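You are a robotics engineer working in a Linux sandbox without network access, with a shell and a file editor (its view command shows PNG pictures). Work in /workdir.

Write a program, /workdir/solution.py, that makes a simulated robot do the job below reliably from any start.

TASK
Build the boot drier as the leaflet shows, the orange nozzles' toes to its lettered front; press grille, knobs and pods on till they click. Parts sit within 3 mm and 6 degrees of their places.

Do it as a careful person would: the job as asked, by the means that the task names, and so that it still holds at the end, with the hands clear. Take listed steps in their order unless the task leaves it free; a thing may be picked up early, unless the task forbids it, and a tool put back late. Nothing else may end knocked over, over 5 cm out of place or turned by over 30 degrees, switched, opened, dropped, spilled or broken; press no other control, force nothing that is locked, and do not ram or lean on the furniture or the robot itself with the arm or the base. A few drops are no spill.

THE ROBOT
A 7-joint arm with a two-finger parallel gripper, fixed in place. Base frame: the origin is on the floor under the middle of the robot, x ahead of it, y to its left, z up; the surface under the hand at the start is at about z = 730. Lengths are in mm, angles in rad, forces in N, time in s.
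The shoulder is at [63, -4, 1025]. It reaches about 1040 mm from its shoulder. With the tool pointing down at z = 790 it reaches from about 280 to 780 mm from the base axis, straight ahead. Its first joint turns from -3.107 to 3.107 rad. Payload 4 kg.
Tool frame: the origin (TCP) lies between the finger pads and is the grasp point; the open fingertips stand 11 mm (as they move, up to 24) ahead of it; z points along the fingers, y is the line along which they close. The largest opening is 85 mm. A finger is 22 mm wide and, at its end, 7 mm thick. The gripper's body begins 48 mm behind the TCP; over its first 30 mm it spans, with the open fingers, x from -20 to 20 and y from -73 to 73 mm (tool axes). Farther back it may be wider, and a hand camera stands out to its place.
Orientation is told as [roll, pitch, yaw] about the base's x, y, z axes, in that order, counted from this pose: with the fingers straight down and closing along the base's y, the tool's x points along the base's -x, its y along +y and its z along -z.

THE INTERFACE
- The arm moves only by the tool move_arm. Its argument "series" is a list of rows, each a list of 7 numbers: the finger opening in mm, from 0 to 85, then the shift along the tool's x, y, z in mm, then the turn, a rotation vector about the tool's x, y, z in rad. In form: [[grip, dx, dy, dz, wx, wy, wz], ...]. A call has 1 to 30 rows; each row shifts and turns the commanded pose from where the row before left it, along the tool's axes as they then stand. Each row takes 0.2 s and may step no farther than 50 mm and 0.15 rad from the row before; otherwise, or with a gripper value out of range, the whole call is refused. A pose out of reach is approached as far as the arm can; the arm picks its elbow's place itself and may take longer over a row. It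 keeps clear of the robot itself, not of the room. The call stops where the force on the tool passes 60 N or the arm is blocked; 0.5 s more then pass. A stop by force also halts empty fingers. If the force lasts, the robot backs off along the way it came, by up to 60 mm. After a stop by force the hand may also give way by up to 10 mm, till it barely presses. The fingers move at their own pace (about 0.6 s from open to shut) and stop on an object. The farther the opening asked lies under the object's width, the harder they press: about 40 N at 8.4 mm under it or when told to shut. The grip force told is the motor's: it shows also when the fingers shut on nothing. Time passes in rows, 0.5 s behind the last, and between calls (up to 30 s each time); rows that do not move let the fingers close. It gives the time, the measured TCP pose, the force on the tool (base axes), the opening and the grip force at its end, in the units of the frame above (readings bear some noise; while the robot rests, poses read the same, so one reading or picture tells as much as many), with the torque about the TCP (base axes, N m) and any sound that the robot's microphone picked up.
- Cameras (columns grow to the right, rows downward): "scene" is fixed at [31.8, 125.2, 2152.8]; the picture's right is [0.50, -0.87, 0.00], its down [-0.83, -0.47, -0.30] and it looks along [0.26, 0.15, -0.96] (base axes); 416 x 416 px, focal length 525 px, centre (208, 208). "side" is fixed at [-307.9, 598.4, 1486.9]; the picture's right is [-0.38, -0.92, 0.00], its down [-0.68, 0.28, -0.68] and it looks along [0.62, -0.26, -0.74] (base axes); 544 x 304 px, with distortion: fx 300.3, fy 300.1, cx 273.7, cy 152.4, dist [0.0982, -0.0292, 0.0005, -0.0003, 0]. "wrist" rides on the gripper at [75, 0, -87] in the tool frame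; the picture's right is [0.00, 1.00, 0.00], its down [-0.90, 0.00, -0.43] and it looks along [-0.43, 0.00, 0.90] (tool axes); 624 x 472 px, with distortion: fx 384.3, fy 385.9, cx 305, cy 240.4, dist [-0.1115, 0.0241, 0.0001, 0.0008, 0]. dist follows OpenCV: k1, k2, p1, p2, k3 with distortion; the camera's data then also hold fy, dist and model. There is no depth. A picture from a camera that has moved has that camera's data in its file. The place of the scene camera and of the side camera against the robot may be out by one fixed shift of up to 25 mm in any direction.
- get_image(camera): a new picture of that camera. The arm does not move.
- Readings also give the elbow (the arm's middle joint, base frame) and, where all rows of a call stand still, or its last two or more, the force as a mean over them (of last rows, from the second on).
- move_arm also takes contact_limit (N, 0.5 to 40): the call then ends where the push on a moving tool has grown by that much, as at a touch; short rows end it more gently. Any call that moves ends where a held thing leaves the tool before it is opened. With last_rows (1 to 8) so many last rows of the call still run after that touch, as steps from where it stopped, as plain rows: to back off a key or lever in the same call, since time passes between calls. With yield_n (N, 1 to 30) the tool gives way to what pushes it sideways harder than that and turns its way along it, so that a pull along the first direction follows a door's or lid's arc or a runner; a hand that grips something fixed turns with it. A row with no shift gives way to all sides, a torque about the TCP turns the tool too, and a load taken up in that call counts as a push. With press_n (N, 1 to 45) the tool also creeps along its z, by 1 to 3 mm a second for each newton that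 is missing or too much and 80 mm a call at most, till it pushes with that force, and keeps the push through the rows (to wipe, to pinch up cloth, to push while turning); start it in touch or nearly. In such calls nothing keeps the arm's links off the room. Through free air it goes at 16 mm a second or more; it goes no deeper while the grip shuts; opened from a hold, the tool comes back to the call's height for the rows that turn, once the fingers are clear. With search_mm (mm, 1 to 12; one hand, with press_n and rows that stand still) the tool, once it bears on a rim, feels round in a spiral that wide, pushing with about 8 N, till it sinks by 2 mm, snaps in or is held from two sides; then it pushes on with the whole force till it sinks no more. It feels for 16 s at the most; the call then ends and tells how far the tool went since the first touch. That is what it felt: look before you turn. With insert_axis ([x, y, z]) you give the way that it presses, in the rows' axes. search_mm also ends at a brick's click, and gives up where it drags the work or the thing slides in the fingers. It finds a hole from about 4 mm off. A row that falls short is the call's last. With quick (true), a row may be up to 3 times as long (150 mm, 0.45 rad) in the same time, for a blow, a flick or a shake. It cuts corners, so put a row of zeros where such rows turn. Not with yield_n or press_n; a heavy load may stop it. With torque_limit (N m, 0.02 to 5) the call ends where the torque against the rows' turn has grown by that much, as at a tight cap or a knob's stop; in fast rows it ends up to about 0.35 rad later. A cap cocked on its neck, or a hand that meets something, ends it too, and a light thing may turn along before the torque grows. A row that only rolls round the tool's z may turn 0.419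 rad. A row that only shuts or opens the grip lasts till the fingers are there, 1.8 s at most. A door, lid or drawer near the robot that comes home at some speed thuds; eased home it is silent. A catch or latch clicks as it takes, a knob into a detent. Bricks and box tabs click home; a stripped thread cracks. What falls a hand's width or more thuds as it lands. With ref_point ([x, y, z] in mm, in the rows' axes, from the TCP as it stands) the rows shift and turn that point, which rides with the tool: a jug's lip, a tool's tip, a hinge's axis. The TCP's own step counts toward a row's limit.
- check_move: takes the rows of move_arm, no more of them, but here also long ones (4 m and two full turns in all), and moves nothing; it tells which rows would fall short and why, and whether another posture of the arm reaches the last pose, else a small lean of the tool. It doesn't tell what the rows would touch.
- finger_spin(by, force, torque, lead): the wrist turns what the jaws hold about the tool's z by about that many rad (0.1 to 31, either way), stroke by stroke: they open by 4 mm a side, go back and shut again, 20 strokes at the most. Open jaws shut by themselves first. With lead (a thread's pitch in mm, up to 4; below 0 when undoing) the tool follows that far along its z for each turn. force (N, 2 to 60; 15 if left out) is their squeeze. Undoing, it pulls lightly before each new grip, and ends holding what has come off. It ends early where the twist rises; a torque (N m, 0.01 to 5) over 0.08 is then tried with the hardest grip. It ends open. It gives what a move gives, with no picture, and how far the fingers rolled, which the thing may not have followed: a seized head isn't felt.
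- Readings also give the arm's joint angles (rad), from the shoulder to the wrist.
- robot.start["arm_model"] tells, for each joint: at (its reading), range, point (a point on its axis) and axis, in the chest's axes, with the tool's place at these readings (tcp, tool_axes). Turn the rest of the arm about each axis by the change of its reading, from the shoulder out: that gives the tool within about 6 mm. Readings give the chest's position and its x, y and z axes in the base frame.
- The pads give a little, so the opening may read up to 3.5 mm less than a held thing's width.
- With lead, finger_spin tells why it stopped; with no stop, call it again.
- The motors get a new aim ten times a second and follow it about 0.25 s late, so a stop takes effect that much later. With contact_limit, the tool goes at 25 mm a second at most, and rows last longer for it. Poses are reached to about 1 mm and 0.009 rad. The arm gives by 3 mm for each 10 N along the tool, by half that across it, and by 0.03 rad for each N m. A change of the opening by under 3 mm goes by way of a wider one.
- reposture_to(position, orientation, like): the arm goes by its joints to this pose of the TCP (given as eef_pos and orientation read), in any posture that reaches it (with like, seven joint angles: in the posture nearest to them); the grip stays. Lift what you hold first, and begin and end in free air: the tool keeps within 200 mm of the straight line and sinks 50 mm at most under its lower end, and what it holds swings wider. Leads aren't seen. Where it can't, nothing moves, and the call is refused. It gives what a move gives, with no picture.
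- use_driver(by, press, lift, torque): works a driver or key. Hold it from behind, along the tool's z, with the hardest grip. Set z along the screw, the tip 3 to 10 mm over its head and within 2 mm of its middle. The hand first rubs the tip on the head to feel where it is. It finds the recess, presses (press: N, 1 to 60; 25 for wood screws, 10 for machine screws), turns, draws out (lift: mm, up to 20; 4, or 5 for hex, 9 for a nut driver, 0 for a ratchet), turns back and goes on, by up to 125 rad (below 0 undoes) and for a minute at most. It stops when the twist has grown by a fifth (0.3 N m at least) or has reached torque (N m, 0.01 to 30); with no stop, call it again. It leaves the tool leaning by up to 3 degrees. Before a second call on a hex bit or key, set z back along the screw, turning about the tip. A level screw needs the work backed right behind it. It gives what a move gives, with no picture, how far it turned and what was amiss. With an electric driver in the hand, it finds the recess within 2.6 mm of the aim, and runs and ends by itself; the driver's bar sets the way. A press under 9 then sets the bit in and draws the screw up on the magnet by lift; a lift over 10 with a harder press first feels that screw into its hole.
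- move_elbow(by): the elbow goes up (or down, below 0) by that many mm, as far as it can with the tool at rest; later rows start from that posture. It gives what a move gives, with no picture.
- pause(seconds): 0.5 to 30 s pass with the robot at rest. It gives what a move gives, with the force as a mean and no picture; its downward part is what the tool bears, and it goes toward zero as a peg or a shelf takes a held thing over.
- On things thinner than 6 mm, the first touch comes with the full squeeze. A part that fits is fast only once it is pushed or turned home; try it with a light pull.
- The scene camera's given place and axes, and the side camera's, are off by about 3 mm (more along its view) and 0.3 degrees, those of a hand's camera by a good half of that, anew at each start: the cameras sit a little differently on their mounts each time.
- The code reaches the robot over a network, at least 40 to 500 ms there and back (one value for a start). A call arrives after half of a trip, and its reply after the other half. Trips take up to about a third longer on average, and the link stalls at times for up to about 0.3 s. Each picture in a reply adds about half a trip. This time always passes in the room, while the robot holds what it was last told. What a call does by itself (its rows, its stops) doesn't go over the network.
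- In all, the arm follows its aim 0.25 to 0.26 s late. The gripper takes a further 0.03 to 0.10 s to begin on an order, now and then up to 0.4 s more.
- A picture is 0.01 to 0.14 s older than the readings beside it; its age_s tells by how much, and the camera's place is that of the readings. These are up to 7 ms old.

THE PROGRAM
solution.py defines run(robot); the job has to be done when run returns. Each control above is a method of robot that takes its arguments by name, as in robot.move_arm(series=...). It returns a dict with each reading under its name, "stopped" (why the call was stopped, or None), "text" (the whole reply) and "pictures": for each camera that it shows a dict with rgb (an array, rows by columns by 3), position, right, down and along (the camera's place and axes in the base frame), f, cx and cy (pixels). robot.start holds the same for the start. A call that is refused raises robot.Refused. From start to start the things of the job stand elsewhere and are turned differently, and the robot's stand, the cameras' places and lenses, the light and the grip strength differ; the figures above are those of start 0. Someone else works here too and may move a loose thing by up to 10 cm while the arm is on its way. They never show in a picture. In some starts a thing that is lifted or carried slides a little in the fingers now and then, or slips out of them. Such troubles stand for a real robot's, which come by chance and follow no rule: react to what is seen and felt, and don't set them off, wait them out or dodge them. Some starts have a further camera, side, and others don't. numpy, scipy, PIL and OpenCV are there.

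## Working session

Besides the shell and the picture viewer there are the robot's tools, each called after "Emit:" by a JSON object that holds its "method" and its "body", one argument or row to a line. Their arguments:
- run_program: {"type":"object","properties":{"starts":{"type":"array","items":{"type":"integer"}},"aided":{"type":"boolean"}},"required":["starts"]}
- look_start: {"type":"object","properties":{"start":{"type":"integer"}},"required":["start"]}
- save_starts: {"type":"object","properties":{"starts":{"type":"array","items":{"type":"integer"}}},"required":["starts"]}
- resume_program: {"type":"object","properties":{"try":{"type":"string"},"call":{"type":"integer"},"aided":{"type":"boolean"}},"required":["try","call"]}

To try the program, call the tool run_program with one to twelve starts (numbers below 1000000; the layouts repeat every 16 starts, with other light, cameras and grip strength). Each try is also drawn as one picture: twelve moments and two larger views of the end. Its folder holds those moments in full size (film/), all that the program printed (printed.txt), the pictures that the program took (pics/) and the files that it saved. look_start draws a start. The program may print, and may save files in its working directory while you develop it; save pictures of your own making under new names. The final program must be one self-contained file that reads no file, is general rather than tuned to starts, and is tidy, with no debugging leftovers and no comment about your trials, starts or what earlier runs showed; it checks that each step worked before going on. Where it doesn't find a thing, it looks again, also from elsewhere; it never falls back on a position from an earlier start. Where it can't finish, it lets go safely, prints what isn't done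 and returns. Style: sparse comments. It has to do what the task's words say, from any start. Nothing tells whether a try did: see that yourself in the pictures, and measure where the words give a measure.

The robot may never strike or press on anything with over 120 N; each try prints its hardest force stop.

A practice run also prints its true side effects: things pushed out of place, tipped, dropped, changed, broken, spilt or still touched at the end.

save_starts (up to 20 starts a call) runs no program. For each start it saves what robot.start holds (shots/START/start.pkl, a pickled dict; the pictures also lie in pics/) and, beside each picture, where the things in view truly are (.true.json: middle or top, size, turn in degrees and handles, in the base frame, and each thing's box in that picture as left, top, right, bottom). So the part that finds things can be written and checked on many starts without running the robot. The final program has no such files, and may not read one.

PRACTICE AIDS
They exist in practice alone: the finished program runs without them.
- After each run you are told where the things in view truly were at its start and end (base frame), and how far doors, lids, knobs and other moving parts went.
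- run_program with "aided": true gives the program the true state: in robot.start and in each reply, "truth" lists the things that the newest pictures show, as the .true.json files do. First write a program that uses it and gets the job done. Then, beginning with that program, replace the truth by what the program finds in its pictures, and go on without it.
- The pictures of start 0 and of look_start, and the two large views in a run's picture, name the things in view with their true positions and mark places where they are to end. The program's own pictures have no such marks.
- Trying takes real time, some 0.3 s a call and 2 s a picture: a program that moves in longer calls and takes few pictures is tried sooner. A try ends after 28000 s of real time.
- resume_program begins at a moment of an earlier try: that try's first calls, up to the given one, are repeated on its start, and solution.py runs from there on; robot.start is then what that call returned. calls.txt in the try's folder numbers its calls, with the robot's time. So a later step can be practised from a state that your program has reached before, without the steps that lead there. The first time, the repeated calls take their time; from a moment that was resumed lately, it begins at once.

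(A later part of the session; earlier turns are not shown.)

```bash
cd /workdir; cat src/p6_job.py
```

```text
# ---------------------------------------------------------------- the job

class Job:
    def __init__(self, robot):
        self.robot, self.arm, self.eye = robot, Arm(robot), Eye()
        self.steps, self.failed, self.blocked = leaflet_steps(), [], []
        self.jams = self.combs = 0
        self.world = self.planner = self.sector = None
        self.hold = self.held_view = None

    def todo(self):
        return [slot for slot in self.steps if self.world is None or slot not in self.world.placed]

    def uncovered(self):
        """The filled slots whose parts can still be taken off."""
        tops = {slot.at: slot for slot in self.steps if slot in self.world.placed}
        return [slot for slot in tops.values() if not slot.kind.clicks]

    def held(self):
        return self.hold.carried(self.arm.p, self.arm.R)

    def hand(self, opening):
        points = hand_points(round(opening), round(opening))
        return np.vstack([points, self.hold.world(self.hold.shape.corners)]) if self.hold else points

    def go(self, p, R, grip=85.0):
        """Travels to a pose; empty fingers take the given opening as soon as there is room."""
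        arm = self.arm
        arm.straighten()
        if self.world is None:
            return arm.follow(arm.arc(p, R))
        if not self.hold and grip != arm.grip:
            rises = [rise for rise in range(0, 200, 15)
                     if clearance(self.hand(grip), arm.p + rise * Z, arm.R, self.world.parts()) > 8]
            if rises and rises[0]:
                self.go(arm.p + rises[0] * Z, arm.R, arm.grip)
            arm.grip = grip
        arm.follow(self.planner.route(p, R, self.hand(arm.width or arm.grip), bool(self.hold)))

    # ---- looking

    def look(self):
        self.arm.rest()
        view = View(self.robot.get_image(camera='wrist')['pictures']['wrist'], self.eye, self.arm.opening)
        self.arm.agree(view.hand[0])
        return view

    def look_from(self, poses):
        views = []
        for pose in filter(None, poses):
            self.go(*pose)
            views.append(self.look())
        return views

    def find_sector(self, tray):
        """The azimuths to sweep: over the tray if it is known, else over the felt that the overhead camera shows."""
        if tray:
            a, b, _ = tray.shape.solids[0][1]
            spots = tray.world(grid(np.arange(-a, a, 10), np.arange(-b, b, 10), [0]))
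        else:
            view = View(self.robot.get_image(camera='scene')['pictures']['scene'], Eye())
            rows, columns = np.nonzero(ndimage.binary_erosion(felt_mask(view.rgb), np.ones((3, 3))))
            if len(rows) < 500:
                return self.arm.azimuth(self.arm.p) + np.array([-0.6, 0.6])
            spots = view.on_plane(np.c_[columns, rows], TABLE_Z + TRAY_HEIGHT)
            spots = spots[norm(spots - np.median(spots, 0)) < 640]
        return np.percentile(self.arm.azimuth(spots.T), [0.5, 99.5]) + [0.18, -0.18]

    def stations(self, radius=560):
        """Poses high over the table, there and back again with the camera on the other side."""
        azimuths = np.linspace(*self.sector, 5)
        stops = [(a, np.pi / 2) for a in azimuths] + [(a, 1.5 * np.pi) for a in azimuths[::-1]]
        return [((self.arm.shoulder + upright(azimuth) @ X * radius) * [1, 1, 0] + (TABLE_Z + 370) * Z,
                 upright(azimuth + yaw) @ turn(Y * 0.15) @ DOWN)
                for azimuth, yaw in (stops if self.arm.roll < np.pi else stops[::-1])]

    def comb(self):
        """Closer views of the whole table, from another side each time."""
        tray, (a, b, _) = self.world.tray, self.world.tray.shape.solids[0][1]
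        sight = tray.R @ upright(2.4 * self.combs) @ turn(X * 0.4 * (self.combs > 0)) @ -Z
        self.combs += 1
        return self.look_from(self.planner.vantage(tray.world([x, y, 0]), sight, 280)
                              for y, way in ((-b - 20, 1), (0, -1), (b + 40, 1))
                              for x in np.linspace(-a - 60, a + 60, 7)[::way])

    def close_views(self, part):
        axis = part.R[:, 2]
        heading = np.arctan2(axis[1], axis[0]) if part.lean > 0.2 else self.arm.azimuth(part.p)
        return self.look_from(self.planner.vantage(part.middle, upright(heading + a) @ turn(Y * 0.65) @ -Z, 190)
                              for a in (0, np.pi / 2, np.pi))

    def get_bearings(self):
        """Finds tray and base, calibrates the camera on them and finds the parts."""
        views, base, self.sector = [], None, self.find_sector(None)
        for radius in (560, 470, 620):
            views += self.look_from(self.stations(radius))
            felt = np.vstack([np.log(v.smooth + 8)[felt_mask(v.rgb) & (v.open > 0)][::20] for v in views])
            self.eye.felt = np.median(felt, 0) if len(felt) > 1000 else None
            tray = None if self.eye.felt is None else find_tray(views)
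            base = tray and find_base(views, tray)
            swept, self.sector = self.sector, self.find_sector(tray)
            if base and np.abs(self.sector - swept).max() < 0.3:
                break
            for view in views:
                view.cache.clear()
        if not base:
            raise Trouble('the base is nowhere to be seen')
        self.world = World(views, tray, calibrate(base, views))
        self.planner = Planner(self.arm, self.world)
        self.take_stock(views)

    def follow_base(self, views, hiding=()):
        """Keeps up with a nudged base; tells whether the views show it about where it was."""
        world = self.world
        before = settle_base(world.base, views, world, hiding, ())
        after = settle_base(world.base, views, world, hiding, (12, 8, 5, 3, 2) if before.score < 0.6 else ())
        studs = np.c_[FRONT + REAR, np.zeros(4)]
        if after.score > max(before.score + 0.12, 0.4) and norm(after.world(studs) - before.world(studs)).max() > 2.2:
            world.move_base(after)
        return max(before.score, after.score) > 0.3

    def regain_base(self):
        """Takes views of the whole table, and finds the base in them wherever it now stands."""
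        world, views = self.world, self.look_from(self.stations())
        if not self.follow_base(views):
            base = spot_base(views, world.tray, world.placed)
            base = base and settle_base(base, views, world, (), (8, 6, 4, 3, 2, 2))
            if not base or base.score < 0.33:
                raise Trouble('the base is nowhere to be seen')
            world.move_base(base)
        return views

    def take_stock(self, views, seeds=()):
        """Finds the parts that are still needed, combing the table if the views lack some."""
        world = self.world
        for more in (list, self.comb):
            views = views + more()
            wanted = collections.Counter(slot.kind for slot in self.todo())
            wanted.subtract(part.shape for part in world.loose)
            find_parts(+wanted, seeds, views, world, world.tray.p, 620)
            if len(world.loose) >= len(self.todo()):
                break

    def survey(self):
        """Looks anew at the base, at what is on its posts, and at the loose parts."""
        world, views, todo = self.world, self.regain_base(), self.todo()
        on_posts = [self.inspect(slot) for slot in self.uncovered() if not self.sits(slot, views, 1.0)]
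        on_posts += [self.inspect(slot) for slot in todo
                     if slot.kind is todo[0].kind and find_on_post(slot, views, world).score > LIKELY]
        seeds, world.loose = world.loose, [part for part in on_posts if part]
        self.take_stock(views, seeds)

    def sits(self, slot, views, limit):
        part = find_on_post(slot, views, self.world)
        return part.score > LIKELY and misfit(part, slot.body(self.world)) < limit

    def inspect(self, slot):
        """Settles from close views whether a slot is filled; a part that sits amiss on it is loose, and returned."""
        world, seat = self.world, slot.body(self.world)
        world.placed[slot] = seat
        part = find_on_post(slot, self.close_views(seat), world)
        if part.score > LIKELY and misfit(part, seat) < 0.8 and not slot.kind.clicks:
            return None
        del world.placed[slot]
        if part.score > LIKELY:
            part.examined = part.score > SURE
            world.loose.append(part)
            return part

    def examine(self, part):
        """Looks closely at a loose part."""
        world, views = self.world, self.close_views(part)
        if views:
            world.loose.remove(part)
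            centred = part.seen_from(part.middle, np.eye(3))
            seeds = [centred.carried(part.middle, turn(tilt)) for tilt in (np.zeros(3), *CIRCLE[::12] * 0.44)]
            found = find_parts({part.shape: 1}, seeds, views, world, part.middle, 70, close=True)
            if not found:
                world.ghosts.append(part)
                raise Trouble(f'the {part.shape.name} is not where it was')
            part = found[0]
        part.examined = True
        return part

    # ---- handling

    def choose(self, slot):
        """The handiest loose part for a slot, with its grasp if there is one; what lies on the base comes first."""
        world, plans = self.world, []
        parts = list(filter(world.on_base, world.loose)) or [part for part in world.loose if part.shape is slot.kind]
        for part in sorted(parts, key=lambda part: (not world.stands(part), norm(part.p - world.base.p))):
            if world.doubts(part) and not part.examined:
                part = self.examine(part)
            plans.append((*self.planner.grasp(part, slot if part.shape is slot.kind else None, self.failed), part))
            if plans[-1][0] < 9:
                break
        if not plans:
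            raise Trouble(f'no {slot.kind.name} is to be seen')
        return min(plans, key=lambda plan: plan[0])[1:]

    def drag(self, part):
        """Draws a part a little way into the open, if there is a way."""
        arm, plan = self.arm, self.planner.drag(part)
        if plan:
            p, R, stroke = plan
            self.go(p + 40 * Z, R, 0)
            arm.fingers(0)
            if not arm.feel(p + 6 * Z, 6) and arm.feel(p - 8 * Z, 4, step=2):
                arm.wipe(stroke)
            arm.shift(arm.p + 40 * Z)
            part.p, part.score, part.examined = part.p + 0.6 * stroke, 0.0, False
        return plan

    def make_room(self, part):
        """A neighbour of a hemmed-in part, with the grasp that sets it aside."""
        world = self.world
        slots = {world.placed[slot]: slot for slot in self.uncovered() if world.on_base(part)}
        column = part.middle + np.outer([0, 50, 100], Z)
        gaps = {other: other.distance(column).mean() for other in [*world.loose, *slots]}
        for other in sorted(gaps, key=gaps.get):
            grasp = other is not part and gaps[other] < 150 and self.planner.grasp(other, None, self.failed, [part])[1]
            if grasp:
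                if other in slots:
                    world.loose.append(world.placed.pop(slots[other]))
                return grasp, other
        raise Trouble(f'the {part.shape.name} is out of reach')

    def post_of(self, part):
        """The empty slot that a part is on or over, if any."""
        return next((slot for slot in self.todo()
                     if slot.kind is part.shape and norm((slot.body(self.world).p - part.p)[:2]) < 20), None)

    def pick(self, grasp, part):
        """Takes a part, unless the last look at it calls for a closer one first."""
        arm, world, name = self.arm, self.world, part.shape.name
        self.go(*grasp.pose(grasp.back), grasp.opening)
        view, screens = self.look(), world.screens(part)
        seen = sight_part(grasp.part, view, screens)
        odd = seen.score < 0.5 or norm(seen.p - part.p) > 2.5 or looks_flipped(seen, [view], screens)
        if odd and seen.score > 0.25 and not part.examined:
            self.examine(part)
            return False
        if seen.score < 0.25 or norm(seen.p - part.p) > 4:
            part.examined = False
            raise Trouble(f'the {name} is not where it was')
        grasp.part = seen
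        p, R = grasp.pose()
        self.failed.append((p, R))
        arm.follow([grasp.pose(grasp.back)] * 2)
        for back in (16, 6, 0):
            if arm.feel(p - back * R[:, 2], 5, R if back > 6 else None):
                raise Trouble(f'the fingers met something on the way to the {name}')
        arm.fingers(0)
        if abs(arm.opening - grasp.width + 0.7) > 3:
            arm.fingers(grasp.opening)
            raise Trouble(f'the fingers missed the {name}')
        self.held_view = self.look()
        self.hold, arm.width = measure_hold(grasp, self.held_view, world), arm.opening
        world.loose.remove(part)
        if not self.lift():
            raise Trouble(f'the {name} is stuck')
        return True

    def lift(self):
        """Raises the held part off its floor or its post, if it comes."""
        part = self.held()
        slot = self.post_of(part)
        rise = self.world.base.p[2] + slot.mouth + Planner.HOVER - part.p[2] if slot else 30
        return rise < 2 or not self.arm.feel(self.arm.p + rise * Z, 7)

    def track(self):
        """Measures anew how the held part sits in the fingers, and tells how far it has slid."""
        view, hold = self.look(), self.hold
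        self.hold, self.held_view = track_hold(hold, self.held_view, view), view
        return norm(self.hold.p - hold.p)

    def hover(self, goal, height):
        p, R = goal.holder(self.hold)
        self.go(p + height * Z, R)
        return self.track()

    def lower(self, goal, height, limit=6.0, align=False):
        """Takes the held part's foot to a height above a goal; tells whether it touched something first."""
        R = goal.holder(self.hold)[1] if align else self.arm.R
        shift = goal.p + height * Z - R @ self.hold.p - self.arm.p
        shift[:2] *= max(0.4, 1 - 0.6 / (norm(shift[:2]) + 1e-6))  # a small error is mostly the arm's scatter
        return self.arm.feel(self.arm.p + shift, limit, R)

    def line_up(self, slot):
        """Brings the held part just above its slot, and returns the pose in which it is to end."""
        world, kind = self.world, slot.kind
        for _ in range(4):
            slack = 0 if kind.clicks else 4  # loose fits may sink home by themselves
            goal = self.planner.seat(slot, self.hold, round(self.arm.width), world.bodies(), slack)[1]
            if goal is None:
                raise Trouble(f'the {kind.name} sits badly in the fingers')
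            slid = self.hover(goal, slot.mouth - slot.seat + Planner.HOVER)
            if not self.follow_base([self.held_view], [self.held()]):
                self.regain_base()
                self.hover(Body(kind, slot.body(world).p, goal.R), slot.mouth - slot.seat + Planner.HOVER)
            if slid < 2 and norm(slot.body(world).p - goal.p) < 0.1:
                return goal
        raise Trouble(f'the {kind.name} could not be lined up')

    def push_home(self, slot, goal):
        """Lowers the held part onto its seat, feeling for the way where it bears on a rim."""
        def hangs(above):
            return 'snap' not in arm.heard and self.held().p[2] > goal.p[2] + above

        arm, mouth = self.arm, slot.mouth - slot.seat
        arm.heard = ''
        for ledge, stop in [(mouth, 0)] if slot.shoulder is None else [(mouth, 58), (slot.shoulder - slot.seat, 0)]:
            for above in (7, 4, 2):
                if self.lower(goal, ledge + above, align=above > 5):
                    break
            self.lower(goal, stop or -3)
            if hangs(stop + 2.5):
                self.track()
            if hangs(stop + 2.5):
                arm.search()
                self.lower(goal, stop or -3)
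            if hangs((ledge + stop) / 2):
                return False
        if slot.kind.clicks and 'snap' not in arm.heard:
            arm.feel(arm.p - 14 * Z, 16, step=2)
        return 'snap' in arm.heard or not slot.kind.clicks

    def let_go(self):
        arm, part = self.arm, self.held()
        arm.fingers(min(arm.width + Planner.RELEASE + 2, 85))
        self.hold = None
        behind = max(0, -((part.world(part.shape.corners) - arm.p) @ arm.R[:, 2]).min())
        arm.shift(arm.p - arm.R[:, 2] * (behind + 42))
        return part

    def insert(self, slot):
        """Fits the held part, lets go of it and checks how it sits."""
        world = self.world
        for _ in range(3):
            if self.push_home(slot, self.line_up(slot)) or not self.lift():
                break
            self.track()
        else:
            raise Trouble('it did not go home')
        part = self.let_go()
        seat = world.placed[slot] = slot.body(world)
        part = sight_placed(part, seat, self.look(), world.screens(seat))
        if part.score > 0.5 and misfit(part, seat) < 0.55:
            world.placed[slot] = part
        elif not slot.kind.clicks and not self.inspect(slot) and slot not in world.placed:
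            raise Trouble('it did not stay in its place')

    def put_down(self, goal):
        self.hover(goal, 25)
        self.lower(goal, 8, 4, align=True)
        self.lower(goal, -8, 4)
        if self.held().p[2] > goal.p[2] + 10:
            self.blocked.append(goal)
            raise Trouble('something is in the way')
        self.world.loose.append(self.let_go())

    def attempt(self, slot):
        grasp, part = self.choose(slot)
        if grasp is None and not part.examined:
            self.examine(part)
            return
        if grasp is None:
            self.jams += 1
            if self.jams % 3 and self.drag(part):
                return
            grasp, part = self.make_room(part)
        if not self.pick(grasp, part):
            return
        if grasp.direct:
            self.insert(slot)
        else:
            self.put_down(grasp.goal)
        if slot in self.world.placed:
            self.failed = []

    def recover(self):
        """Gets the hand empty and clear."""
        arm, world = self.arm, self.world
        arm.rest()
        if not arm.width:
            self.hold = None
            if clearance(self.hand(arm.opening), arm.p, arm.R, world.parts()) < 20 or arm.p[2] < world.base.p[2] + 40:
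                arm.shift(arm.p - arm.R[:, 2] * 60)
        elif self.lift():
            self.track()
            self.put_down(self.planner.berth(self.hold, round(arm.width), world.bodies() + self.blocked))
        else:
            self.let_go()

    def work(self):
        self.get_bearings()
        rounds, upset = collections.Counter(), False
        while True:
            slot = next(iter(self.todo()), None)
            rounds[slot] += 1
            if rounds[slot] > 20:
                raise Trouble('too many setbacks')
            try:
                if slot and not upset:
                    self.attempt(slot)
                    continue
                if upset:
                    self.recover()
                self.survey()
                if not self.todo():
                    return
                upset = False
            except (Trouble, ValueError) as trouble:
                print(f'{slot.label if slot else "last look"}: {trouble}')
                upset = True

    def withdraw(self):
        """Ends with the hand empty and high over the table."""
        for _ in range(3 if self.world else 0):
            try:
                self.recover()
                return self.go(*self.stations()[0])
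            except (Trouble, ValueError) as trouble:
                print('withdrawing:', trouble)


def run(robot):
    job = Job(robot)
    for stage in (job.work, job.withdraw):
        try:
            stage()
        except Exception as trouble:
            print('Stopped:', trouble)
    left = ', '.join(slot.label for slot in job.todo())
    print(f'Not done: {left}.' if left else 'The boot drier is built.')
```

```bash
cd /workdir; cat src/p2_vision.py
```

```text
# ---------------------------------------------------------------- pictures

# Hues as (log R/G, log B/G) against the tray's felt; neutral things differ by their log brightness against it.
HUES = dict(felt=[(0, 0)], neutral=[(0.21, 0.12)], wood=[(0.42, -0.19), (0.32, -0.08), (0.47, -0.28)],
            purple=[(0.41, 0.45)], yellow=[(0.3, -0.62), (0.26, -0.42)], orange=[(0.66, -0.3), (0.9, -0.5)],
            sky=[(-0.08, 0.3), (-0.25, 0.36)], red=[(0.8, 0.05), (1.2, 0.05)], blue=[(-0.25, 0.62), (-0.5, 0.75)])
SHADES = dict(stud=(-9, -0.62), black=(-9, -0.4), grey=(-0.85, 0.55), pale=(-0.5, 9), white=(-0.1, 9),
              steel=(-0.5, 9))


def hue_lead(name):
    """A table over all hues of how much nearer each lies to this hue than to any other."""
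    hues = grid(np.arange(200), np.arange(200)).reshape(200, 200, 1, 2) / 50 - 2
    gaps = {key: norm(hues - HUES[key]).min(2) for key in HUES}
    own = gaps.pop(name)
    return (np.min(list(gaps.values()), 0) - own).astype(np.float32)


LEADS = {name: hue_lead(name) for name in HUES}


def felt_mask(rgb):
    red, green, blue = cv2.split(np.log(cv2.GaussianBlur(np.asarray(rgb, np.float32), (0, 0), 1) + 8))
    return (np.abs(green - (red + blue) / 2 - 0.21) < 0.1) & (green > np.maximum(red + 0.04, blue)) & (green > 3.75)


class Eye:
    """What is learned about a camera: its mounting error (mm, mrad) and how the felt looks to it."""

    def __init__(self):
        self.error, self.felt = np.zeros(6), None


class View:
    def __init__(self, picture, eye, opening=None):
        self.rgb = np.asarray(picture['rgb'], np.uint8)
        self.given = np.array(picture['position'], float)
        u, _, vt = np.linalg.svd(np.array([picture['right'], picture['down'], picture['along']], float))
        self.given_axes = u @ vt
        self.focal = np.array([picture['f'], picture.get('fy', picture['f'])], float)
        self.centre = np.array([picture['cx'], picture['cy']], float)
        self.lens = np.array(picture.get('dist', np.zeros(5)), float)
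        self.smooth = cv2.GaussianBlur(self.rgb.astype(np.float32), (0, 0), 0.7)
        self.eye, self.cache, self.used = eye, {}, None
        self.open = np.zeros(self.rgb.shape[:2], np.uint8)
        self.open[4:-4, 4:-4] = 1
        if opening is not None:
            R = self.given_axes.T @ CAMERA_AXES
            p = self.given - R @ CAMERA
            self.hand = p, R
            for piece in finger_pieces(opening):
                corners = np.clip(self.project(piece @ R.T + p), -3000, 3000).astype(np.int32)
                cv2.fillConvexPoly(self.open, cv2.convexHull(corners), 0)
            self.open = cv2.erode(self.open, np.ones((7, 7), np.uint8))

    def pose(self):
        error = self.eye.error
        if self.used is not error:
            self.used = error
            self.posed = self.given + error[:3] @ self.given_axes, turn(-error[3:] / 1000) @ self.given_axes
        return self.posed

    def project(self, points):
        position, axes = self.pose()
        q = (points - position) @ axes.T
        depth = np.maximum(q[..., 2], 5)
        x, y = q[..., 0] / depth, q[..., 1] / depth
        r2 = np.minimum(x * x + y * y, 2)
        k1, k2, p1, p2, k3 = self.lens
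        gain = 1 + r2 * (k1 + r2 * (k2 + r2 * k3)) + 2 * p1 * y + 2 * p2 * x
        return np.stack([x * gain + p2 * r2, y * gain + p1 * r2], -1) * self.focal + self.centre

    def rays(self, uv):
        K = np.array([[self.focal[0], 0, self.centre[0]], [0, self.focal[1], self.centre[1]], [0, 0, 1]])
        xy = cv2.undistortPoints(np.array(uv, float).reshape(-1, 1, 2), K, self.lens).reshape(-1, 2)
        return np.c_[xy, np.ones(len(xy))] @ self.pose()[1]

    def on_plane(self, uv, z):
        position, rays = self.pose()[0], self.rays(uv)
        return position + rays * ((z - position[2]) / np.minimum(rays[:, 2], -1e-3))[:, None]

    @staticmethod
    def sample(image, uv):
        flat = np.asarray(uv, np.float32).reshape(-1, 2)
        rows = np.resize(flat, (len(flat) // 512 + 1, 512, 2))
        values = cv2.remap(image, rows, None, cv2.INTER_LINEAR)
        return values.reshape(-1, *image.shape[2:])[:len(flat)].reshape(uv.shape[:-1] + image.shape[2:])

    def shows(self, uv):
        return self.sample(self.open, uv) > 0

    def tones(self):
        if 'tones' not in self.cache:
            log = np.log(self.smooth + 8) - self.eye.felt.astype(np.float32)
            self.cache['tones'] = np.dstack([log[..., 0] - log[..., 1], log[..., 2] - log[..., 1], log.mean(2)])
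        return self.cache['tones']

    def colour(self, name):
        """How well each pixel fits a named colour, from 0 to 1."""
        if name not in self.cache:
            a, b, light = cv2.split(self.tones())
            lead = cv2.remap(LEADS['neutral' if name in SHADES else name], (b + 2) * 50, (a + 2) * 50,
                             cv2.INTER_LINEAR, borderMode=cv2.BORDER_REPLICATE)
            if name in SHADES:
                low, high = SHADES[name]
                lead = np.minimum(lead + np.clip(-0.3 * light - 0.1, 0, 0.15),
                                  0.4 * np.minimum(light - low, high - light))
            self.cache[name] = np.clip(lead / 0.12 + 0.5, 0, 1)
        return self.cache[name]

    def edges(self, uv, normals, reach, colour, bounds):
        """Offset along each normal to the likeliest edge, and its strength; bounds have the colour inside."""
        steps = np.arange(-reach - 2, reach + 2.01, 0.25)
        lines = uv[:, None] + steps[:, None] * normals[:, None]
        across = normals[:, None, ::-1] * [1, -1]
        profile = sum(self.sample(self.smooth, lines + k * across) for k in (-1, 0, 1)) / 3
        slope, steps = norm(profile[:, 12:-4] - profile[:, 4:-12]), steps[8:-8]
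        own = self.sample(self.colour(colour), lines)
        bounding = np.where(bounds[:, None], 0.25 + np.maximum(own[:, :-16] - own[:, 16:], 0), 1)
        peaks = slope >= ndimage.maximum_filter1d(slope, 5, axis=1)
        level = profile[:, 8:-8].mean(2) + 30
        best = (peaks * bounding * slope / (0.6 * level + slope) * np.exp(-0.6 * (steps / reach) ** 2)).argmax(1)
        each = np.arange(len(best))
        weight = np.maximum(slope - 0.7 * slope[each, best, None], 0) * (np.abs(steps - steps[best, None]) < 1.1)
        return (weight * steps).sum(1) / (weight.sum(1) + 1e-9), slope[each, best] / level[each, best]


def trace(points, uv, step):
    """Evenly spaced samples on a closed convex curve in the picture: places in space, pixels, outward normals."""
    edge = np.roll(uv, -1, 0) - uv
    length = norm(edge) + 1e-9
    run = np.r_[0, np.cumsum(length)]
    at = np.linspace(0, run[-1], int(np.clip(run[-1] / step, 12, 400)), endpoint=False)
    i = np.searchsorted(run, at, 'right') - 1
    t = ((at - run[i]) / length[i])[:, None]
    normals = edge[i, ::-1] * [1, -1] / length[i, None]
    pixels = uv[i] + edge[i] * t
    normals *= np.sign(((pixels - uv.mean(0)) * normals).sum())
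    return points[i] * (1 - t) + points[(i + 1) % len(uv)] * t, pixels, normals


def outline(view, body, hiding=(), step=3.0, marks=True):
    """Visible edge points of a body, their normals in the picture, which bound it, and the share that shows."""
    camera, hulls, found = view.pose()[0], [], []
    for piece in body.shape.pieces:
        points = body.world(piece)
        uv = view.project(points)
        order = cv2.convexHull(uv.astype(np.float32), returnPoints=False)[:, 0]
        hulls.append(trace(points[order], uv[order], step))

    def outside(uv, hull):
        return (uv @ hull[2].T - (hull[1] * hull[2]).sum(1)).max(1)

    for hull in hulls:
        points, uv, normals = hull
        keep = np.all([outside(uv, other) > 0.3 for other in hulls if other is not hull] + [uv[:, 0] < np.inf], 0)
        found.append((points[keep], normals[keep], keep[keep]))
    for curve, side, *window in body.shape.marks if marks else ():
        points = body.world(curve)
        if angle(camera - body.world(curve.mean(0)), side * body.R[:, 2]) < 1.25:
            points, uv, normals = trace(points, view.project(points), step)
            keep = np.min([outside(uv, hull) for hull in hulls], 0) < -1.5
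            for rim in map(body.world, window):
                keep &= outside(uv, trace(rim, view.project(rim), step)) < -2
            found.append((points[keep], normals[keep], ~keep[keep]))
    points, normals, bounds = joined(found)
    keep = view.shows(view.project(points))
    if len(hiding) and keep.any():
        rays = camera - points
        sight = points[:, None] + rays[:, None] / norm(rays)[:, None, None] * np.geomspace(3, 170, 22)[:, None]
        keep &= distance(hiding, sight).min(1) > -0.5
    return points[keep], normals[keep], bounds[keep], keep.mean()


def edge_terms(view, body, hiding, reach):
    """Edge points, their offsets in pixels from the edges seen, the offsets' gradients in space, and weights."""
    if body.shape.imprint:
        points, normals, bounds = body.shape.imprint
        points = body.world(points)
    else:
        points, normals, bounds, _ = outline(view, body, hiding)
    if len(points) == 0:
        return points, np.zeros(0), points, np.zeros(0)
    uv = view.project(points)
    offset, strength = view.edges(uv, normals, reach, body.shape.colour, bounds)
    slope = np.stack([((view.project(points + 0.01 * e) - uv) * normals).sum(1) / 0.01 for e in (X, Y, Z)], 1)
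    return points, offset, slope, np.clip(strength / 0.15, 0, 1) ** 2


def imprinted(body, view):
    """The body with the edges that a view shows on it in place of those of its model."""
    log, inside = np.log(view.smooth + 20), np.zeros_like(view.open)
    for piece in body.shape.pieces:
        cv2.fillConvexPoly(inside, cv2.convexHull(view.project(body.world(piece)).astype(np.int32)), 1)
    dx, dy = (cv2.Sobel(log, -1, *order) for order in ((1, 0), (0, 1)))
    found = cv2.Canny((dx * 100).astype(np.int16), (dy * 100).astype(np.int16), 30, 45, L2gradient=True)
    rows, columns = np.nonzero(found & view.open & cv2.dilate(inside, np.ones((7, 7), np.uint8)))
    rows, columns = rows[::len(rows) // 500 + 1], columns[::len(rows) // 500 + 1]
    at = rows, columns, np.hypot(dx, dy)[rows, columns].argmax(1)
    uv, normals = np.c_[columns, rows].astype(float), np.c_[dx[at], dy[at]] / np.hypot(dx[at], dy[at])[:, None]
    bounds = np.zeros(len(uv), bool)
    uv += normals * view.edges(uv, normals, 1, body.shape.colour, bounds)[0][:, None]
    lines = view.pose()[0] + view.rays(uv)[:, None] * np.arange(60, 220, 0.5)[:, None]
    first = np.maximum(body.distance(lines), 0).argmin(1)
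    shape = copy.copy(body.shape)
    shape.imprint = body.local(lines[np.arange(len(uv)), first]), normals, bounds
    return Body(shape, body.p, body.R)


def share_met(offset, slope, weight):
    slack = np.maximum(0.9, 0.7 * norm(slope))
    return (np.sqrt(weight) * np.exp(-(offset / slack) ** 2)).sum() / (len(offset) + 3)


def tightness(body, views, hiding=()):
    """The share of a body's edges that lie right on edges in the pictures."""
    return share_met(*joined(edge_terms(view, body, hiding, 3) for view in views)[1:])


def solve(J, offset, weight, reach, spread, drift):
    """One robust least-squares step under a Gaussian prior, from which the estimate has drifted so far."""
    prior, step = np.diag(1 / np.asarray(spread, float) ** 2), np.zeros(J.shape[1])
    for scale in (0.7, 0.45, 0.3, 0.3):
        w = weight / (1 + ((offset - J @ step) / (scale * reach)) ** 2) ** 2 / 3
        step = np.linalg.solve(J.T @ (J * w[:, None]) + prior, J.T @ (w * offset) - prior @ drift)
    return step


def refine(body, views, spread, hiding=(), reaches=(6, 4, 3, 2, 2), axes=np.eye(3), pivot=None):
    """Fits a body to the pictures' edges; spread is its freedom (mm, rad) along and about the axes."""
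    fitted, drift = Body(body.shape, body.p, body.R), np.zeros(6)
    pivot = np.zeros(3) if pivot is None else body.local(pivot)
    for reach in reaches:
        centre = fitted.world(pivot)
        points, offset, slope, weight = joined(edge_terms(view, fitted, hiding, reach) for view in views)
        step = solve(np.c_[slope @ axes, cross(points - centre, slope) @ axes], offset, weight, reach, spread, drift)
        drift = drift + step
        fitted.R = turn(axes @ step[3:]) @ fitted.R
        fitted.p = centre + axes @ step[:3] - fitted.R @ pivot
    return fitted


def calibrate(base, views):
    """Fits the camera's mounting error, and with it the base, to the base's studs and the open fingers."""
    eye, near = views[0].eye, copy.copy(views[0])
    near.smooth, near.cache = np.mean([view.smooth for view in views], 0), {}
    near.open = np.ones_like(near.open)
    for reach in (14, 9, 6, 4, 3, 2, 2, 1.5):
        sightings, rows = [(near, Body(STRIPS, *near.hand))] + [(view, base) for view in views if reach < 9], []
        for view, body in sightings:
            (points, offset, slope, weight), (camera, M) = edge_terms(view, body, (), reach), view.pose()
            J = np.c_[-slope @ M.T, -cross(points - camera, slope) @ M.T / 1000,
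                      slope * (body is base), cross(points - base.p, slope)[:, 2] * (body is base)]
            rows.append((J, offset, weight * (1 if body is base else 8)))
        step = solve(*joined(rows), reach, [2, 2, 4, 3, 3, 3, 9, 9, 9, 0.1], np.r_[eye.error, 0, 0, 0, 0])
        eye.error, base = eye.error + step[:6], Body(BASE, base.p + step[6:9], turn(Z * step[9]) @ base.R)
    return base


def match(body, views, hiding=(), shifts=np.zeros((1, 3)), margin=2.0):
    """For each shift of a body, how well its outline encloses its colour (0 to 1); also how much of it is seen."""
    total, seen = np.zeros(len(shifts)), 0.0
    for view in views:
        points, normals, _, share = outline(view, body, hiding, 5.0, marks=False)
        if share < 0.3:
            continue
        own = view.colour(body.shape.colour)
        uv = view.project(points + shifts[:, None])
        inner, outer = uv - margin * normals, uv + margin * normals
        contrast = norm((view.sample(view.tones(), inner) - view.sample(view.tones(), outer)) * [1.5, 1.5, 1])
        filled = np.maximum(view.sample(own, inner), view.sample(own, inner - margin * normals))
        total += share * (filled * np.clip(contrast / 0.3, 0, 1) * view.shows(uv)).mean(1)
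        seen += share
    return total / max(seen, 1e-6), seen


def plan_view(views, name, cells, z):
    """A colour as the views agree on it at height z over a grid of cells; also how many views show each cell."""
    points = np.dstack([cells, np.broadcast_to(z, cells.shape[:2])])
    total, count = np.zeros(cells.shape[:2], np.float32), np.zeros(cells.shape[:2], np.float32)
    for view in views:
        uv = view.project(points)
        shown = view.shows(uv)
        total += shown * view.sample(view.colour(name), uv)
        count += shown
    return total / np.maximum(count, 1), count


def cells_about(centre, half, step):
    axis = np.arange(-half, half + 0.01, step)
    return grid(axis, axis).reshape(len(axis), len(axis), 2) + centre[:2]
```

```bash
cd /workdir; cat src/p3_find.py
```

```text
# ---------------------------------------------------------------- finding things

SURE, LIKELY = 0.66, 0.42


def upright(yaw):
    return turn(Z * yaw)


def find_tray(views):
    cells = cells_about(np.array([300.0, 0]), 900, 3)
    felt, count = plan_view(views, 'felt', cells, TABLE_Z + TRAY_HEIGHT)
    mask = ndimage.binary_opening((felt > 0.5) & (count > 1))
    if mask.sum() < 3000:
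        return None
    labels = ndimage.label(ndimage.binary_dilation(mask, iterations=8))[0]
    spots = cells[mask & (labels == np.bincount(labels[mask]).argmax())]
    centre, size, degrees = cv2.minAreaRect(spots.astype(np.float32))
    R = upright(np.radians(degrees + 90 * (size[1] > size[0])))
    R = R if R[:2, 1] @ centre > 0 else R @ upright(np.pi)
    a, b = max(size) / 2, min(size) / 2 + 2
    solids = [box(-a, a, -b, b, -30, 0), box(a - 1, a + 15, -b, b, -30, 15), box(-a - 15, -a + 1, -b, b, -30, 15)]
    return Body(Shape([], solids), [*centre, TABLE_Z + TRAY_HEIGHT], R)


def vote(images, spots, cells, z, shape, yaws):
    """The body whose spots gather most, each from its own plan view, with that mean as its score."""
    best, step = None, cells[1, 0, 0] - cells[0, 0, 0]
    for yaw in yaws:
        offsets = np.round(np.array(spots) @ upright(yaw)[:2, :2].T / step).astype(int)
        votes = sum(np.roll(image, -offset, (0, 1)) for image, offset in zip(images, offsets)) / len(spots)
        if best is None or votes.max() > best.score:
            best = Body(shape, [*cells.reshape(-1, 2)[votes.argmax()], z], upright(yaw))
            best.score = votes.max()
    return best


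def spot_base(views, tray, filled=()):
    """Looks for the pattern of the base's black studs and of the parts in the filled slots."""
    cells, top = cells_about(tray.p, 420, 3), tray.p[2] + BASE_HEIGHT
    marks = {at: ('stud', 9) for at in FRONT + REAR + SOCKETS}
    marks.update({slot.at: (slot.kind.colour, slot.seat + slot.kind.height / 2) for slot in filled
                  if slot.kind is not CUP})
    blobs = {}
    for colour, z in set(marks.values()):
        plan = plan_view(views, colour, cells, top + z)[0]
        blobs[colour, z] = np.minimum(cv2.GaussianBlur(plan, (0, 0), 2.7) - cv2.GaussianBlur(plan, (0, 0), 8), 0.25)
    base = vote([blobs[mark] for mark in marks.values()], list(marks), cells, top, BASE, np.arange(0, TAU, 0.035))
    return base if base.score > 0.1 else None


def find_base(views, tray):
    base = spot_base(views, tray)
    if base is None:
        return None
    shifts, tried = grid(*[np.arange(-6, 6.1, 1.5)] * 2, np.arange(-6, 6.1, 3)), []
    for yaw in (-0.02, 0, 0.02):
        turned = Body(BASE, base.p, upright(yaw) @ base.R)
        score = match(turned, views, (), shifts, 1.5)[0]
        turned.p, turned.score = turned.p + shifts[score.argmax()], score.max()
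        tried.append(turned)
    return refine(max(tried, key=lambda body: body.score), views, [5, 5, 5, 1e-5, 1e-5, 0.1], (), (4, 3, 3, 2))


def settle_base(base, views, world, hiding, reaches):
    """Fits the base in the plane by its studs and the parts that it bears, and scores it."""
    riders = [part.seen_from(world.base.p, world.base.R) for part in world.placed.values()]
    base, drift = Body(BASE, base.p, base.R), np.zeros(3)
    for reach in (*reaches, None):
        bodies = [base] + [rider.carried(base.p, base.R) for rider in riders]
        points, offset, slope, weight = joined(
            edge_terms(view, body, [*hiding, *(other for other in bodies if other is not body)], reach or 3)
            for view in views for body in bodies)
        if reach:
            J = np.c_[slope[:, :2], cross(points - base.p, slope)[:, 2]]
            step = solve(J, offset, weight, reach, [4, 4, 0.03], drift)
            base.p, base.R, drift = base.p + [*step[:2], 0], upright(step[2]) @ base.R, drift + step
    base.score = share_met(offset, slope, weight)
    return base


def find_leaflet(views, tray):
    """Looks for the white lower edge of the leaflet, which leans away behind the tray."""
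    cells, table = cells_about(tray.world([0, 280, 0]), 330, 3), tray.p[2] - TRAY_HEIGHT
    white = cv2.GaussianBlur(plan_view(views, 'white', cells, table + 2)[0], (0, 0), 0.7)
    along = np.linspace(-203, 203, 12)
    spots = [(x, 4) for x in along] + [(x, -4) for x in along] + [(x, 4) for x in (-222, -215, 215, 222)]
    shape = Shape([], [box(-214, 214, 0, 300, -90, 2)])
    leaflet = vote([white] * 12 + [-white] * 16, spots, cells, table, shape,
                   rotvec(tray.R)[2] + np.arange(-0.6, 0.6, 0.015))
    leaflet.R = leaflet.R @ turn(X * np.radians(61))
    return leaflet if leaflet.score > 0.15 else None


def find_table(views, tray):
    """The table, closed in by a wall wherever its wood ends beside or behind the tray."""
    steps, (a, b, _) = np.arange(20, 700, 4.0), tray.shape.solids[0][1]

    def end(start, way, across):
        cells = tray.world(np.add(start, np.multiply.outer(steps, way))[:, None] + np.multiply.outer(*across))
        wood, count = plan_view(views, 'wood', cells[..., :2], tray.p[2] - TRAY_HEIGHT)
        ended = ((wood > 0.5) | (count == 0)).mean(1) < 0.15
        return steps[ended.argmax()] if ended.any() else steps[-1]

    left, right = (a + end(side * a * X, side * X, (np.linspace(-b, b, 30), Y)) for side in (-1, 1))
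    rear = b + end(b * Y, Y, (np.linspace(-a, a, 60), X))
    solids = [box(-left, right, -b - 60, rear, -90, 0)]
    for gap, low in ((0, -90), (62, 235)):  # higher up, fittings may stand out from a wall
        solids += [box(-left, right, rear - gap, 3000, low, 2000), box(-3000, gap - left, -900, 900, low, 2000),
                   box(right - gap, 3000, -900, 900, low, 2000)]
    return Body(Shape([], solids), tray.p - Z * TRAY_HEIGHT, tray.R)


class World:
    def __init__(self, views, tray, base):
        self.tray, self.base = Body(tray.shape, [*tray.p[:2], base.p[2] - BASE_HEIGHT], tray.R), base
        self.table, self.leaflet = find_table(views, self.tray), find_leaflet(views, self.tray)
        self.loose, self.placed, self.ghosts = [], {}, []

    def move_base(self, base):
        for slot, part in self.placed.items():
            self.placed[slot] = part.seen_from(self.base.p, self.base.R).carried(base.p, base.R)
        self.base = base

    def furniture(self):
        return [body for body in (self.table, self.tray, self.base, self.leaflet) if body]

    def parts(self):
        return self.loose + list(self.placed.values())

    def bodies(self, without=None):
        return [body for body in self.furniture() + self.parts() if body is not without]

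    def screens(self, body):
        """The bodies that may hide this one."""
        near = [b for b in self.parts() if b is not body and norm(b.p - body.p) < 190]
        return near + [b for b in (self.base, self.tray, self.leaflet) if b and b.distance(body.p) < 120]

    def floor(self, xy):
        """Height of the surface that a thing at these places rests on."""
        points = np.concatenate([xy[..., :2], np.zeros(xy.shape[:-1] + (1,))], -1)
        z = np.full(xy.shape[:-1], self.table.p[2])
        for body in (self.tray, self.base):
            points[..., 2] = body.p[2]
            inside = (np.abs(body.local(points)[..., :2]) < body.shape.solids[0][1][:2]).all(-1)
            z = np.where(inside, body.p[2], z)
        return z

    def on_table(self, xy):
        points = np.concatenate([xy, np.full(xy.shape[:-1] + (1,), self.table.p[2])], -1)
        middle, half, _ = self.table.shape.solids[0]
        inside = (np.abs(self.table.local(points) - middle)[..., :2] < half[:2]).all(-1)
        if self.leaflet:
            x, _, z = np.moveaxis(self.leaflet.local(points + 20 * Z), -1, 0)
            inside &= (np.abs(x) > 214) | (z > 2)
        return inside

    def stands(self, part):
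        return part.lean < 0.01 and abs(part.p[2] - self.floor(part.p)) < 3

    def on_base(self, part):
        return self.floor(part.middle) == self.base.p[2] < part.middle[2]

    def doubts(self, part):
        """Whether a part was seen poorly, has fallen, or stands so near an edge that it may lean."""
        around = self.floor(part.world(ring(part.shape.radius + 3, 0)))
        return part.score < SURE or not self.stands(part) or np.ptp(around) > 0


def resting_turns(kind, fallen):
    yaws = [upright(yaw) for yaw in np.arange(20) * TAU / 20]
    if not fallen:
        return [np.eye(3)] if kind.round else yaws
    if not kind.round:
        return [R @ turn(X * side * 1.57) for R in yaws for side in (-1, 1)]
    leaning = [R @ turn(X * 0.5) for R in yaws[::2]] if kind.height < 40 else []
    return leaning + [R @ turn(X * kind.lying) for R in yaws] + [turn(X * np.pi)] * (kind.rings is None)


def flipped(part):
    return Body(part.shape, part.world(Z * part.shape.height), part.R @ turn(X * np.pi))


def ring_evidence(part, views, screens):
    """Above zero where the views show the part's ring pattern at the end that should bear it."""
    z, dark, light = part.shape.rings
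    face, total = part.world(Z * z), 0.0
    for view in views:
        ray = view.pose()[0] - face
        facing = ray @ part.R[:, 2] / norm(ray) * (1 if z else -1)
        uv = [view.project(part.world(np.vstack([ring(r, z) for r in radii]))) for radii in (dark, light)]
        free = distance(screens, face + np.outer(np.geomspace(4, 170, 22), ray / norm(ray))).min() > 0
        if facing > 0.45 and norm(ray) < 290 and free and view.shows(uv[1]).all():
            low, high = (view.sample(view.tones(), spots)[:, 2].mean() for spots in uv)
            total += (np.clip((high - low) / 0.08, 0, 1) - 0.5) * facing ** 2 * (200 / norm(ray)) ** 2
    return total


def looks_flipped(part, views, screens):
    if part.shape.rings:
        return ring_evidence(flipped(part), views, screens) > ring_evidence(part, views, screens)
    return part.shape is CUP and tightness(flipped(part), views, screens) > tightness(part, views, screens) + 0.05


def nearest_views(views, point):
    return sorted([v for v in views if v.shows(v.project(point))], key=lambda v: norm((v.given - point)[:2]))[:5]


def fit_part(part, views, world):
    """Refines a part's pose, prefers it standing on its floor where that fits as well, and scores it."""
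    screens = world.screens(part)
    views = [view for view in nearest_views(views, part.middle) if outline(view, part, screens)[3] > 0.3]
    if not views:
        return Body(part.shape, part.p, part.R)
    shifts, spin = grid(*[np.arange(-6, 6.1, 1.5)] * 2, [0]), 1e-4 if part.shape.round else 0.2
    best = Body(part.shape, part.p + shifts[(match(part, views, screens, shifts)[0] - 0.004 * norm(shifts)).argmax()],
                part.R)
    best = refine(best, views, [8, 8, 5, 0.15, 0.15, spin], screens, (5, 4, 3, 2, 2), best.R, best.middle)
    if looks_flipped(best, views, screens):
        best = flipped(best)
    tight = tightness(best, views, screens)
    if best.lean < 0.5:
        heading = np.arctan2(best.R[1, 0], best.R[0, 0])
        level = Body(part.shape, [*best.middle[:2], world.floor(best.middle)], upright(heading))
        level = refine(level, views, [8, 8, 0.2, 1e-4, 1e-4, spin], screens, (4, 3, 2))
        level_tight = tightness(level, views, screens)
        if level_tight > tight - 0.09 or (best.lean < 0.1 and abs(best.p[2] - level.p[2]) < 2):
            best, tight = level, max(tight, level_tight)
    if best.shape is FILTER and best.lean > np.pi / 2:
        best = flipped(best)
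    score, seen = match(best, views, screens)
    sunk = max(0, -distance(world.furniture(), best.world(best.shape.corners)).min() - 5)
    best.score = score[0] * min(1, 0.45 + 0.75 * tight) * min(1, 0.55 + 0.25 * seen) - 0.03 * sunk
    return best


def guess_poses(kind, spot, views, world, fallen, span):
    """Rough poses of a kind of part within span of a place, standing or fallen, each with a score."""
    span = np.clip(12 + kind.height / 3 * (fallen or not kind.round), span, 36)
    offsets = cells_about(np.zeros(2), span, span / 6).reshape(-1, 2)
    floors = world.floor(spot + offsets)
    shifts, centre = np.c_[offsets, floors - np.median(floors)], np.r_[spot, np.median(floors)]
    views, screens, guesses = nearest_views(views, centre + 15 * Z), world.screens(Body(kind, centre)), []
    for R in resting_turns(kind, fallen):
        corners = kind.corners @ R.T
        part = Body(kind, centre - [*(corners.min(0) + corners.max(0))[:2] / 2, corners[:, 2].min()], R)
        score = match(part, views, screens, shifts, margin=2.5)[0]
        part.p, part.score = part.p + shifts[score.argmax()], score.max()
        guesses.append(part)
    return guesses


def fit_best(guesses, count, views, world):
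    guesses = sorted(guesses, key=lambda part: -part.score)[:count]
    return [fit_part(part, views, world) for part in guesses if part.score > max(0.2, 0.75 * guesses[0].score)]


def colour_spots(kind, views, world, centre, half):
    """Where the views agree on a kind's colour: its blobs, the best first, and a grid over all the rest."""
    cells = cells_about(centre, half, 4)
    colour, count = plan_view(views, kind.colour, cells, world.floor(cells) + min(kind.height / 2, 18))
    colour = colour * world.on_table(cells) * (count >= min(2, len(views)))
    blob = cv2.GaussianBlur(colour, (0, 0), kind.radius / 6) - cv2.GaussianBlur(colour, (0, 0), kind.radius / 2)
    peaks = (blob == ndimage.maximum_filter(blob, 9)) & (blob > 0.09)
    wide = ndimage.maximum_filter(cv2.GaussianBlur(colour, (0, 0), 3), 7)[::11, ::11] > 0.6
    return cells[peaks][np.argsort(-blob[peaks])], cells[::11, ::11][wide]


def overlap(a, b):
    return min(u.distance(v.world([solid[0] for solid in v.shape.solids])).min() for u, v in ((a, b), (b, a))) < 1


def find_parts(wanted, seeds, views, world, centre, half, close=False):
    """Adds to the world's loose parts what the views show of the wanted {kind: number}; seeds are tried first."""
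    def belief(part):
        refuted = not close and any(ghost.shape is part.shape and overlap(ghost, part) for ghost in world.ghosts)
        return part.score + (0.02 if close else 0.08) * world.stands(part) - 0.25 * refuted

    def likeliest(least):
        found = []
        for part in sorted(tried, key=belief, reverse=True):
            room = sum(other.shape is part.shape for other in found) < wanted[part.shape]
            if room and belief(part) > least and not any(overlap(part, other) for other in world.parts() + found):
                found.append(part)
        return found

    tried = [fit_part(seed, views, world) for seed in seeds if seed.shape in wanted]
    spots = {kind: colour_spots(kind, views, world, centre, half) for kind in wanted}
    for everywhere, fallen in itertools.product((False, True), repeat=2):
        sure = likeliest(SURE - 0.06 if everywhere else np.inf if close else SURE + 0.08)
        for kind in [kind for kind in wanted if sum(part.shape is kind for part in sure) < wanted[kind]]:
            free = [spot for spot in spots[kind][everywhere]
                    if distance(world.parts() + sure, np.r_[spot, world.floor(spot) + 10]) > 4]
            if everywhere:  # a part makes no blob on a floor of its own colour
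                guesses = [part for spot in free[:90] for part in guess_poses(kind, spot, views, world, fallen, 22)]
                tried += fit_best(guesses, 8, views, world)
            else:
                for spot in free[:wanted[kind] + (3 if close else 9)]:
                    tried += fit_best(guess_poses(kind, spot, views, world, fallen, 12), 3, views, world)
    found = likeliest(LIKELY)
    world.loose += found
    return found


def rate(part, views, screens):
    part.score = match(part, views, screens)[0][0] * min(1, 0.45 + 0.75 * tightness(part, views, screens))
    return part


def find_on_post(slot, views, world):
    """The part of a slot, wherever it sits between the mouth and the seat."""
    seat, tried = slot.body(world), []
    screens = [body for body in world.screens(seat) if body is not world.placed.get(slot)]
    lifts = np.outer(np.arange(0, slot.mouth - slot.seat + 3, 2), Z)
    for yaw in [0] if slot.kind.round else np.arange(-0.6, 0.61, 0.15):
        part = Body(slot.kind, seat.p, upright(yaw) @ seat.R)
        score = match(part, views, screens, lifts)[0]
        part.p, part.score = part.p + lifts[score.argmax()], score.max()
        tried.append(part)
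    part = max(tried, key=lambda body: body.score)
    spread = [3, 3, 3, 0.06, 0.06, 1e-4 if slot.kind.round else 0.1]
    return rate(refine(part, views, spread, screens, (5, 4, 3, 2, 2), pivot=part.middle), views, screens)


def misfit(part, seat):
    """How far a part is off its seat, as a share of the 3 mm and 6 degrees allowed."""
    turned = part.lean if part.shape.round else norm(rotvec(part.R @ seat.R.T))
    return max(norm(part.middle - seat.middle) / 3, turned / np.radians(6))


def sight_part(part, view, screens):
    """Corrects a resting part's place from one close view."""
    shifts = grid(*[np.arange(-9, 9.1, 1.5)] * 2, [0])
    score = match(part, [view], screens, shifts)[0] - 0.004 * norm(shifts)
    seen = Body(part.shape, part.p + shifts[score.argmax()], part.R)
    spin = 1e-4 if part.shape.round and part.lean < 0.1 else 0.1
    seen = refine(seen, [view], [3, 3, 0.02, 1e-4, 1e-4, spin], screens, (4, 3, 2, 2), pivot=seen.middle)
    return rate(seen, [view], screens)


def sight_placed(part, seat, view, screens):
    """Measures a part that was left on its seat."""
    seen = Body(part.shape, [*part.p[:2], seat.p[2]], upright(rotvec(part.R)[2]))
    seen = refine(seen, [view], [1, 1, 0.02, 1e-4, 1e-4, 1e-4 if part.shape.round else 0.1], screens, (5, 3, 2, 2))
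    seen.score = tightness(seen, [view], screens)
    return seen


def measure_hold(grasp, view, world):
    """The pose in the tool's frame of a resting part on which the fingers have just closed."""
    p, R = view.hand
    hold = grasp.part.seen_from(p, R)
    hold.p[1] = grasp.hold.p[1]
    level = cross(R[:, 1], Z) / norm(cross(R[:, 1], Z))
    axes = np.array([level, R[:, 1], cross(level, R[:, 1])]).T
    spin = 1e-4 if hold.shape.round else 0.03
    spread = [2, 0.5, 0.03, 1e-4, 1e-4, spin] if world.stands(grasp.part) else [2, 0.5, 0.3, 0.003, 0.02, 0.01]
    part = refine(hold.carried(p, R), [view], spread, (), (6, 4, 3, 2), axes, p)
    hold = part.seen_from(p, R)
    hold.score = tightness(part, [view])
    return hold


def track_hold(hold, before, view):
    """Follows a gripped part from one picture to the next; it can only have slid or swung between the pads."""
    (p, R), start = view.hand, hold.carried(*before.hand)
    marked = imprinted(start, before).seen_from(*before.hand).carried(p, R)
    points, normals, _ = marked.shape.imprint
    pivot, slides = p + R[:, 2] * 12, grid(np.arange(-6, 6.1, 0.5), [0], np.arange(-8, 10.1, 2))
    tried = []
    for swing in np.arange(-0.24, 0.25, 0.03):
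        swung = marked.seen_from(pivot, R).carried(pivot, R @ turn(Y * swing))
        uv = view.project(swung.world(points) + (slides @ R.T)[:, None])
        step = norm(view.sample(view.smooth, uv + normals) - view.sample(view.smooth, uv - normals))
        score = (step / (step + 15)).mean(1) - 0.002 * norm(slides) - 0.1 * abs(swing)
        swung.p, swung.score = swung.p + R @ slides[score.argmax()], score.max()
        tried.append(swung)
    roll = 0.006 if hold.shape.round else 0.06
    fits = [marked] + [refine(body, [view], [3, 0.3, 3, roll, 0.05, roll], (), (3, 2, 1.5, 1.5), R, pivot)
                       for body in [marked] + sorted(tried, key=lambda body: -body.score)[:3]]
    scores = [tightness(body, [view]) for body in fits]
    best = np.argmax(np.add(scores, [0.07, 0.02, 0, 0, 0]))
    moved = Body(hold.shape, fits[best].p, fits[best].R).seen_from(p, R)
    moved.score = scores[best]
    return moved
```

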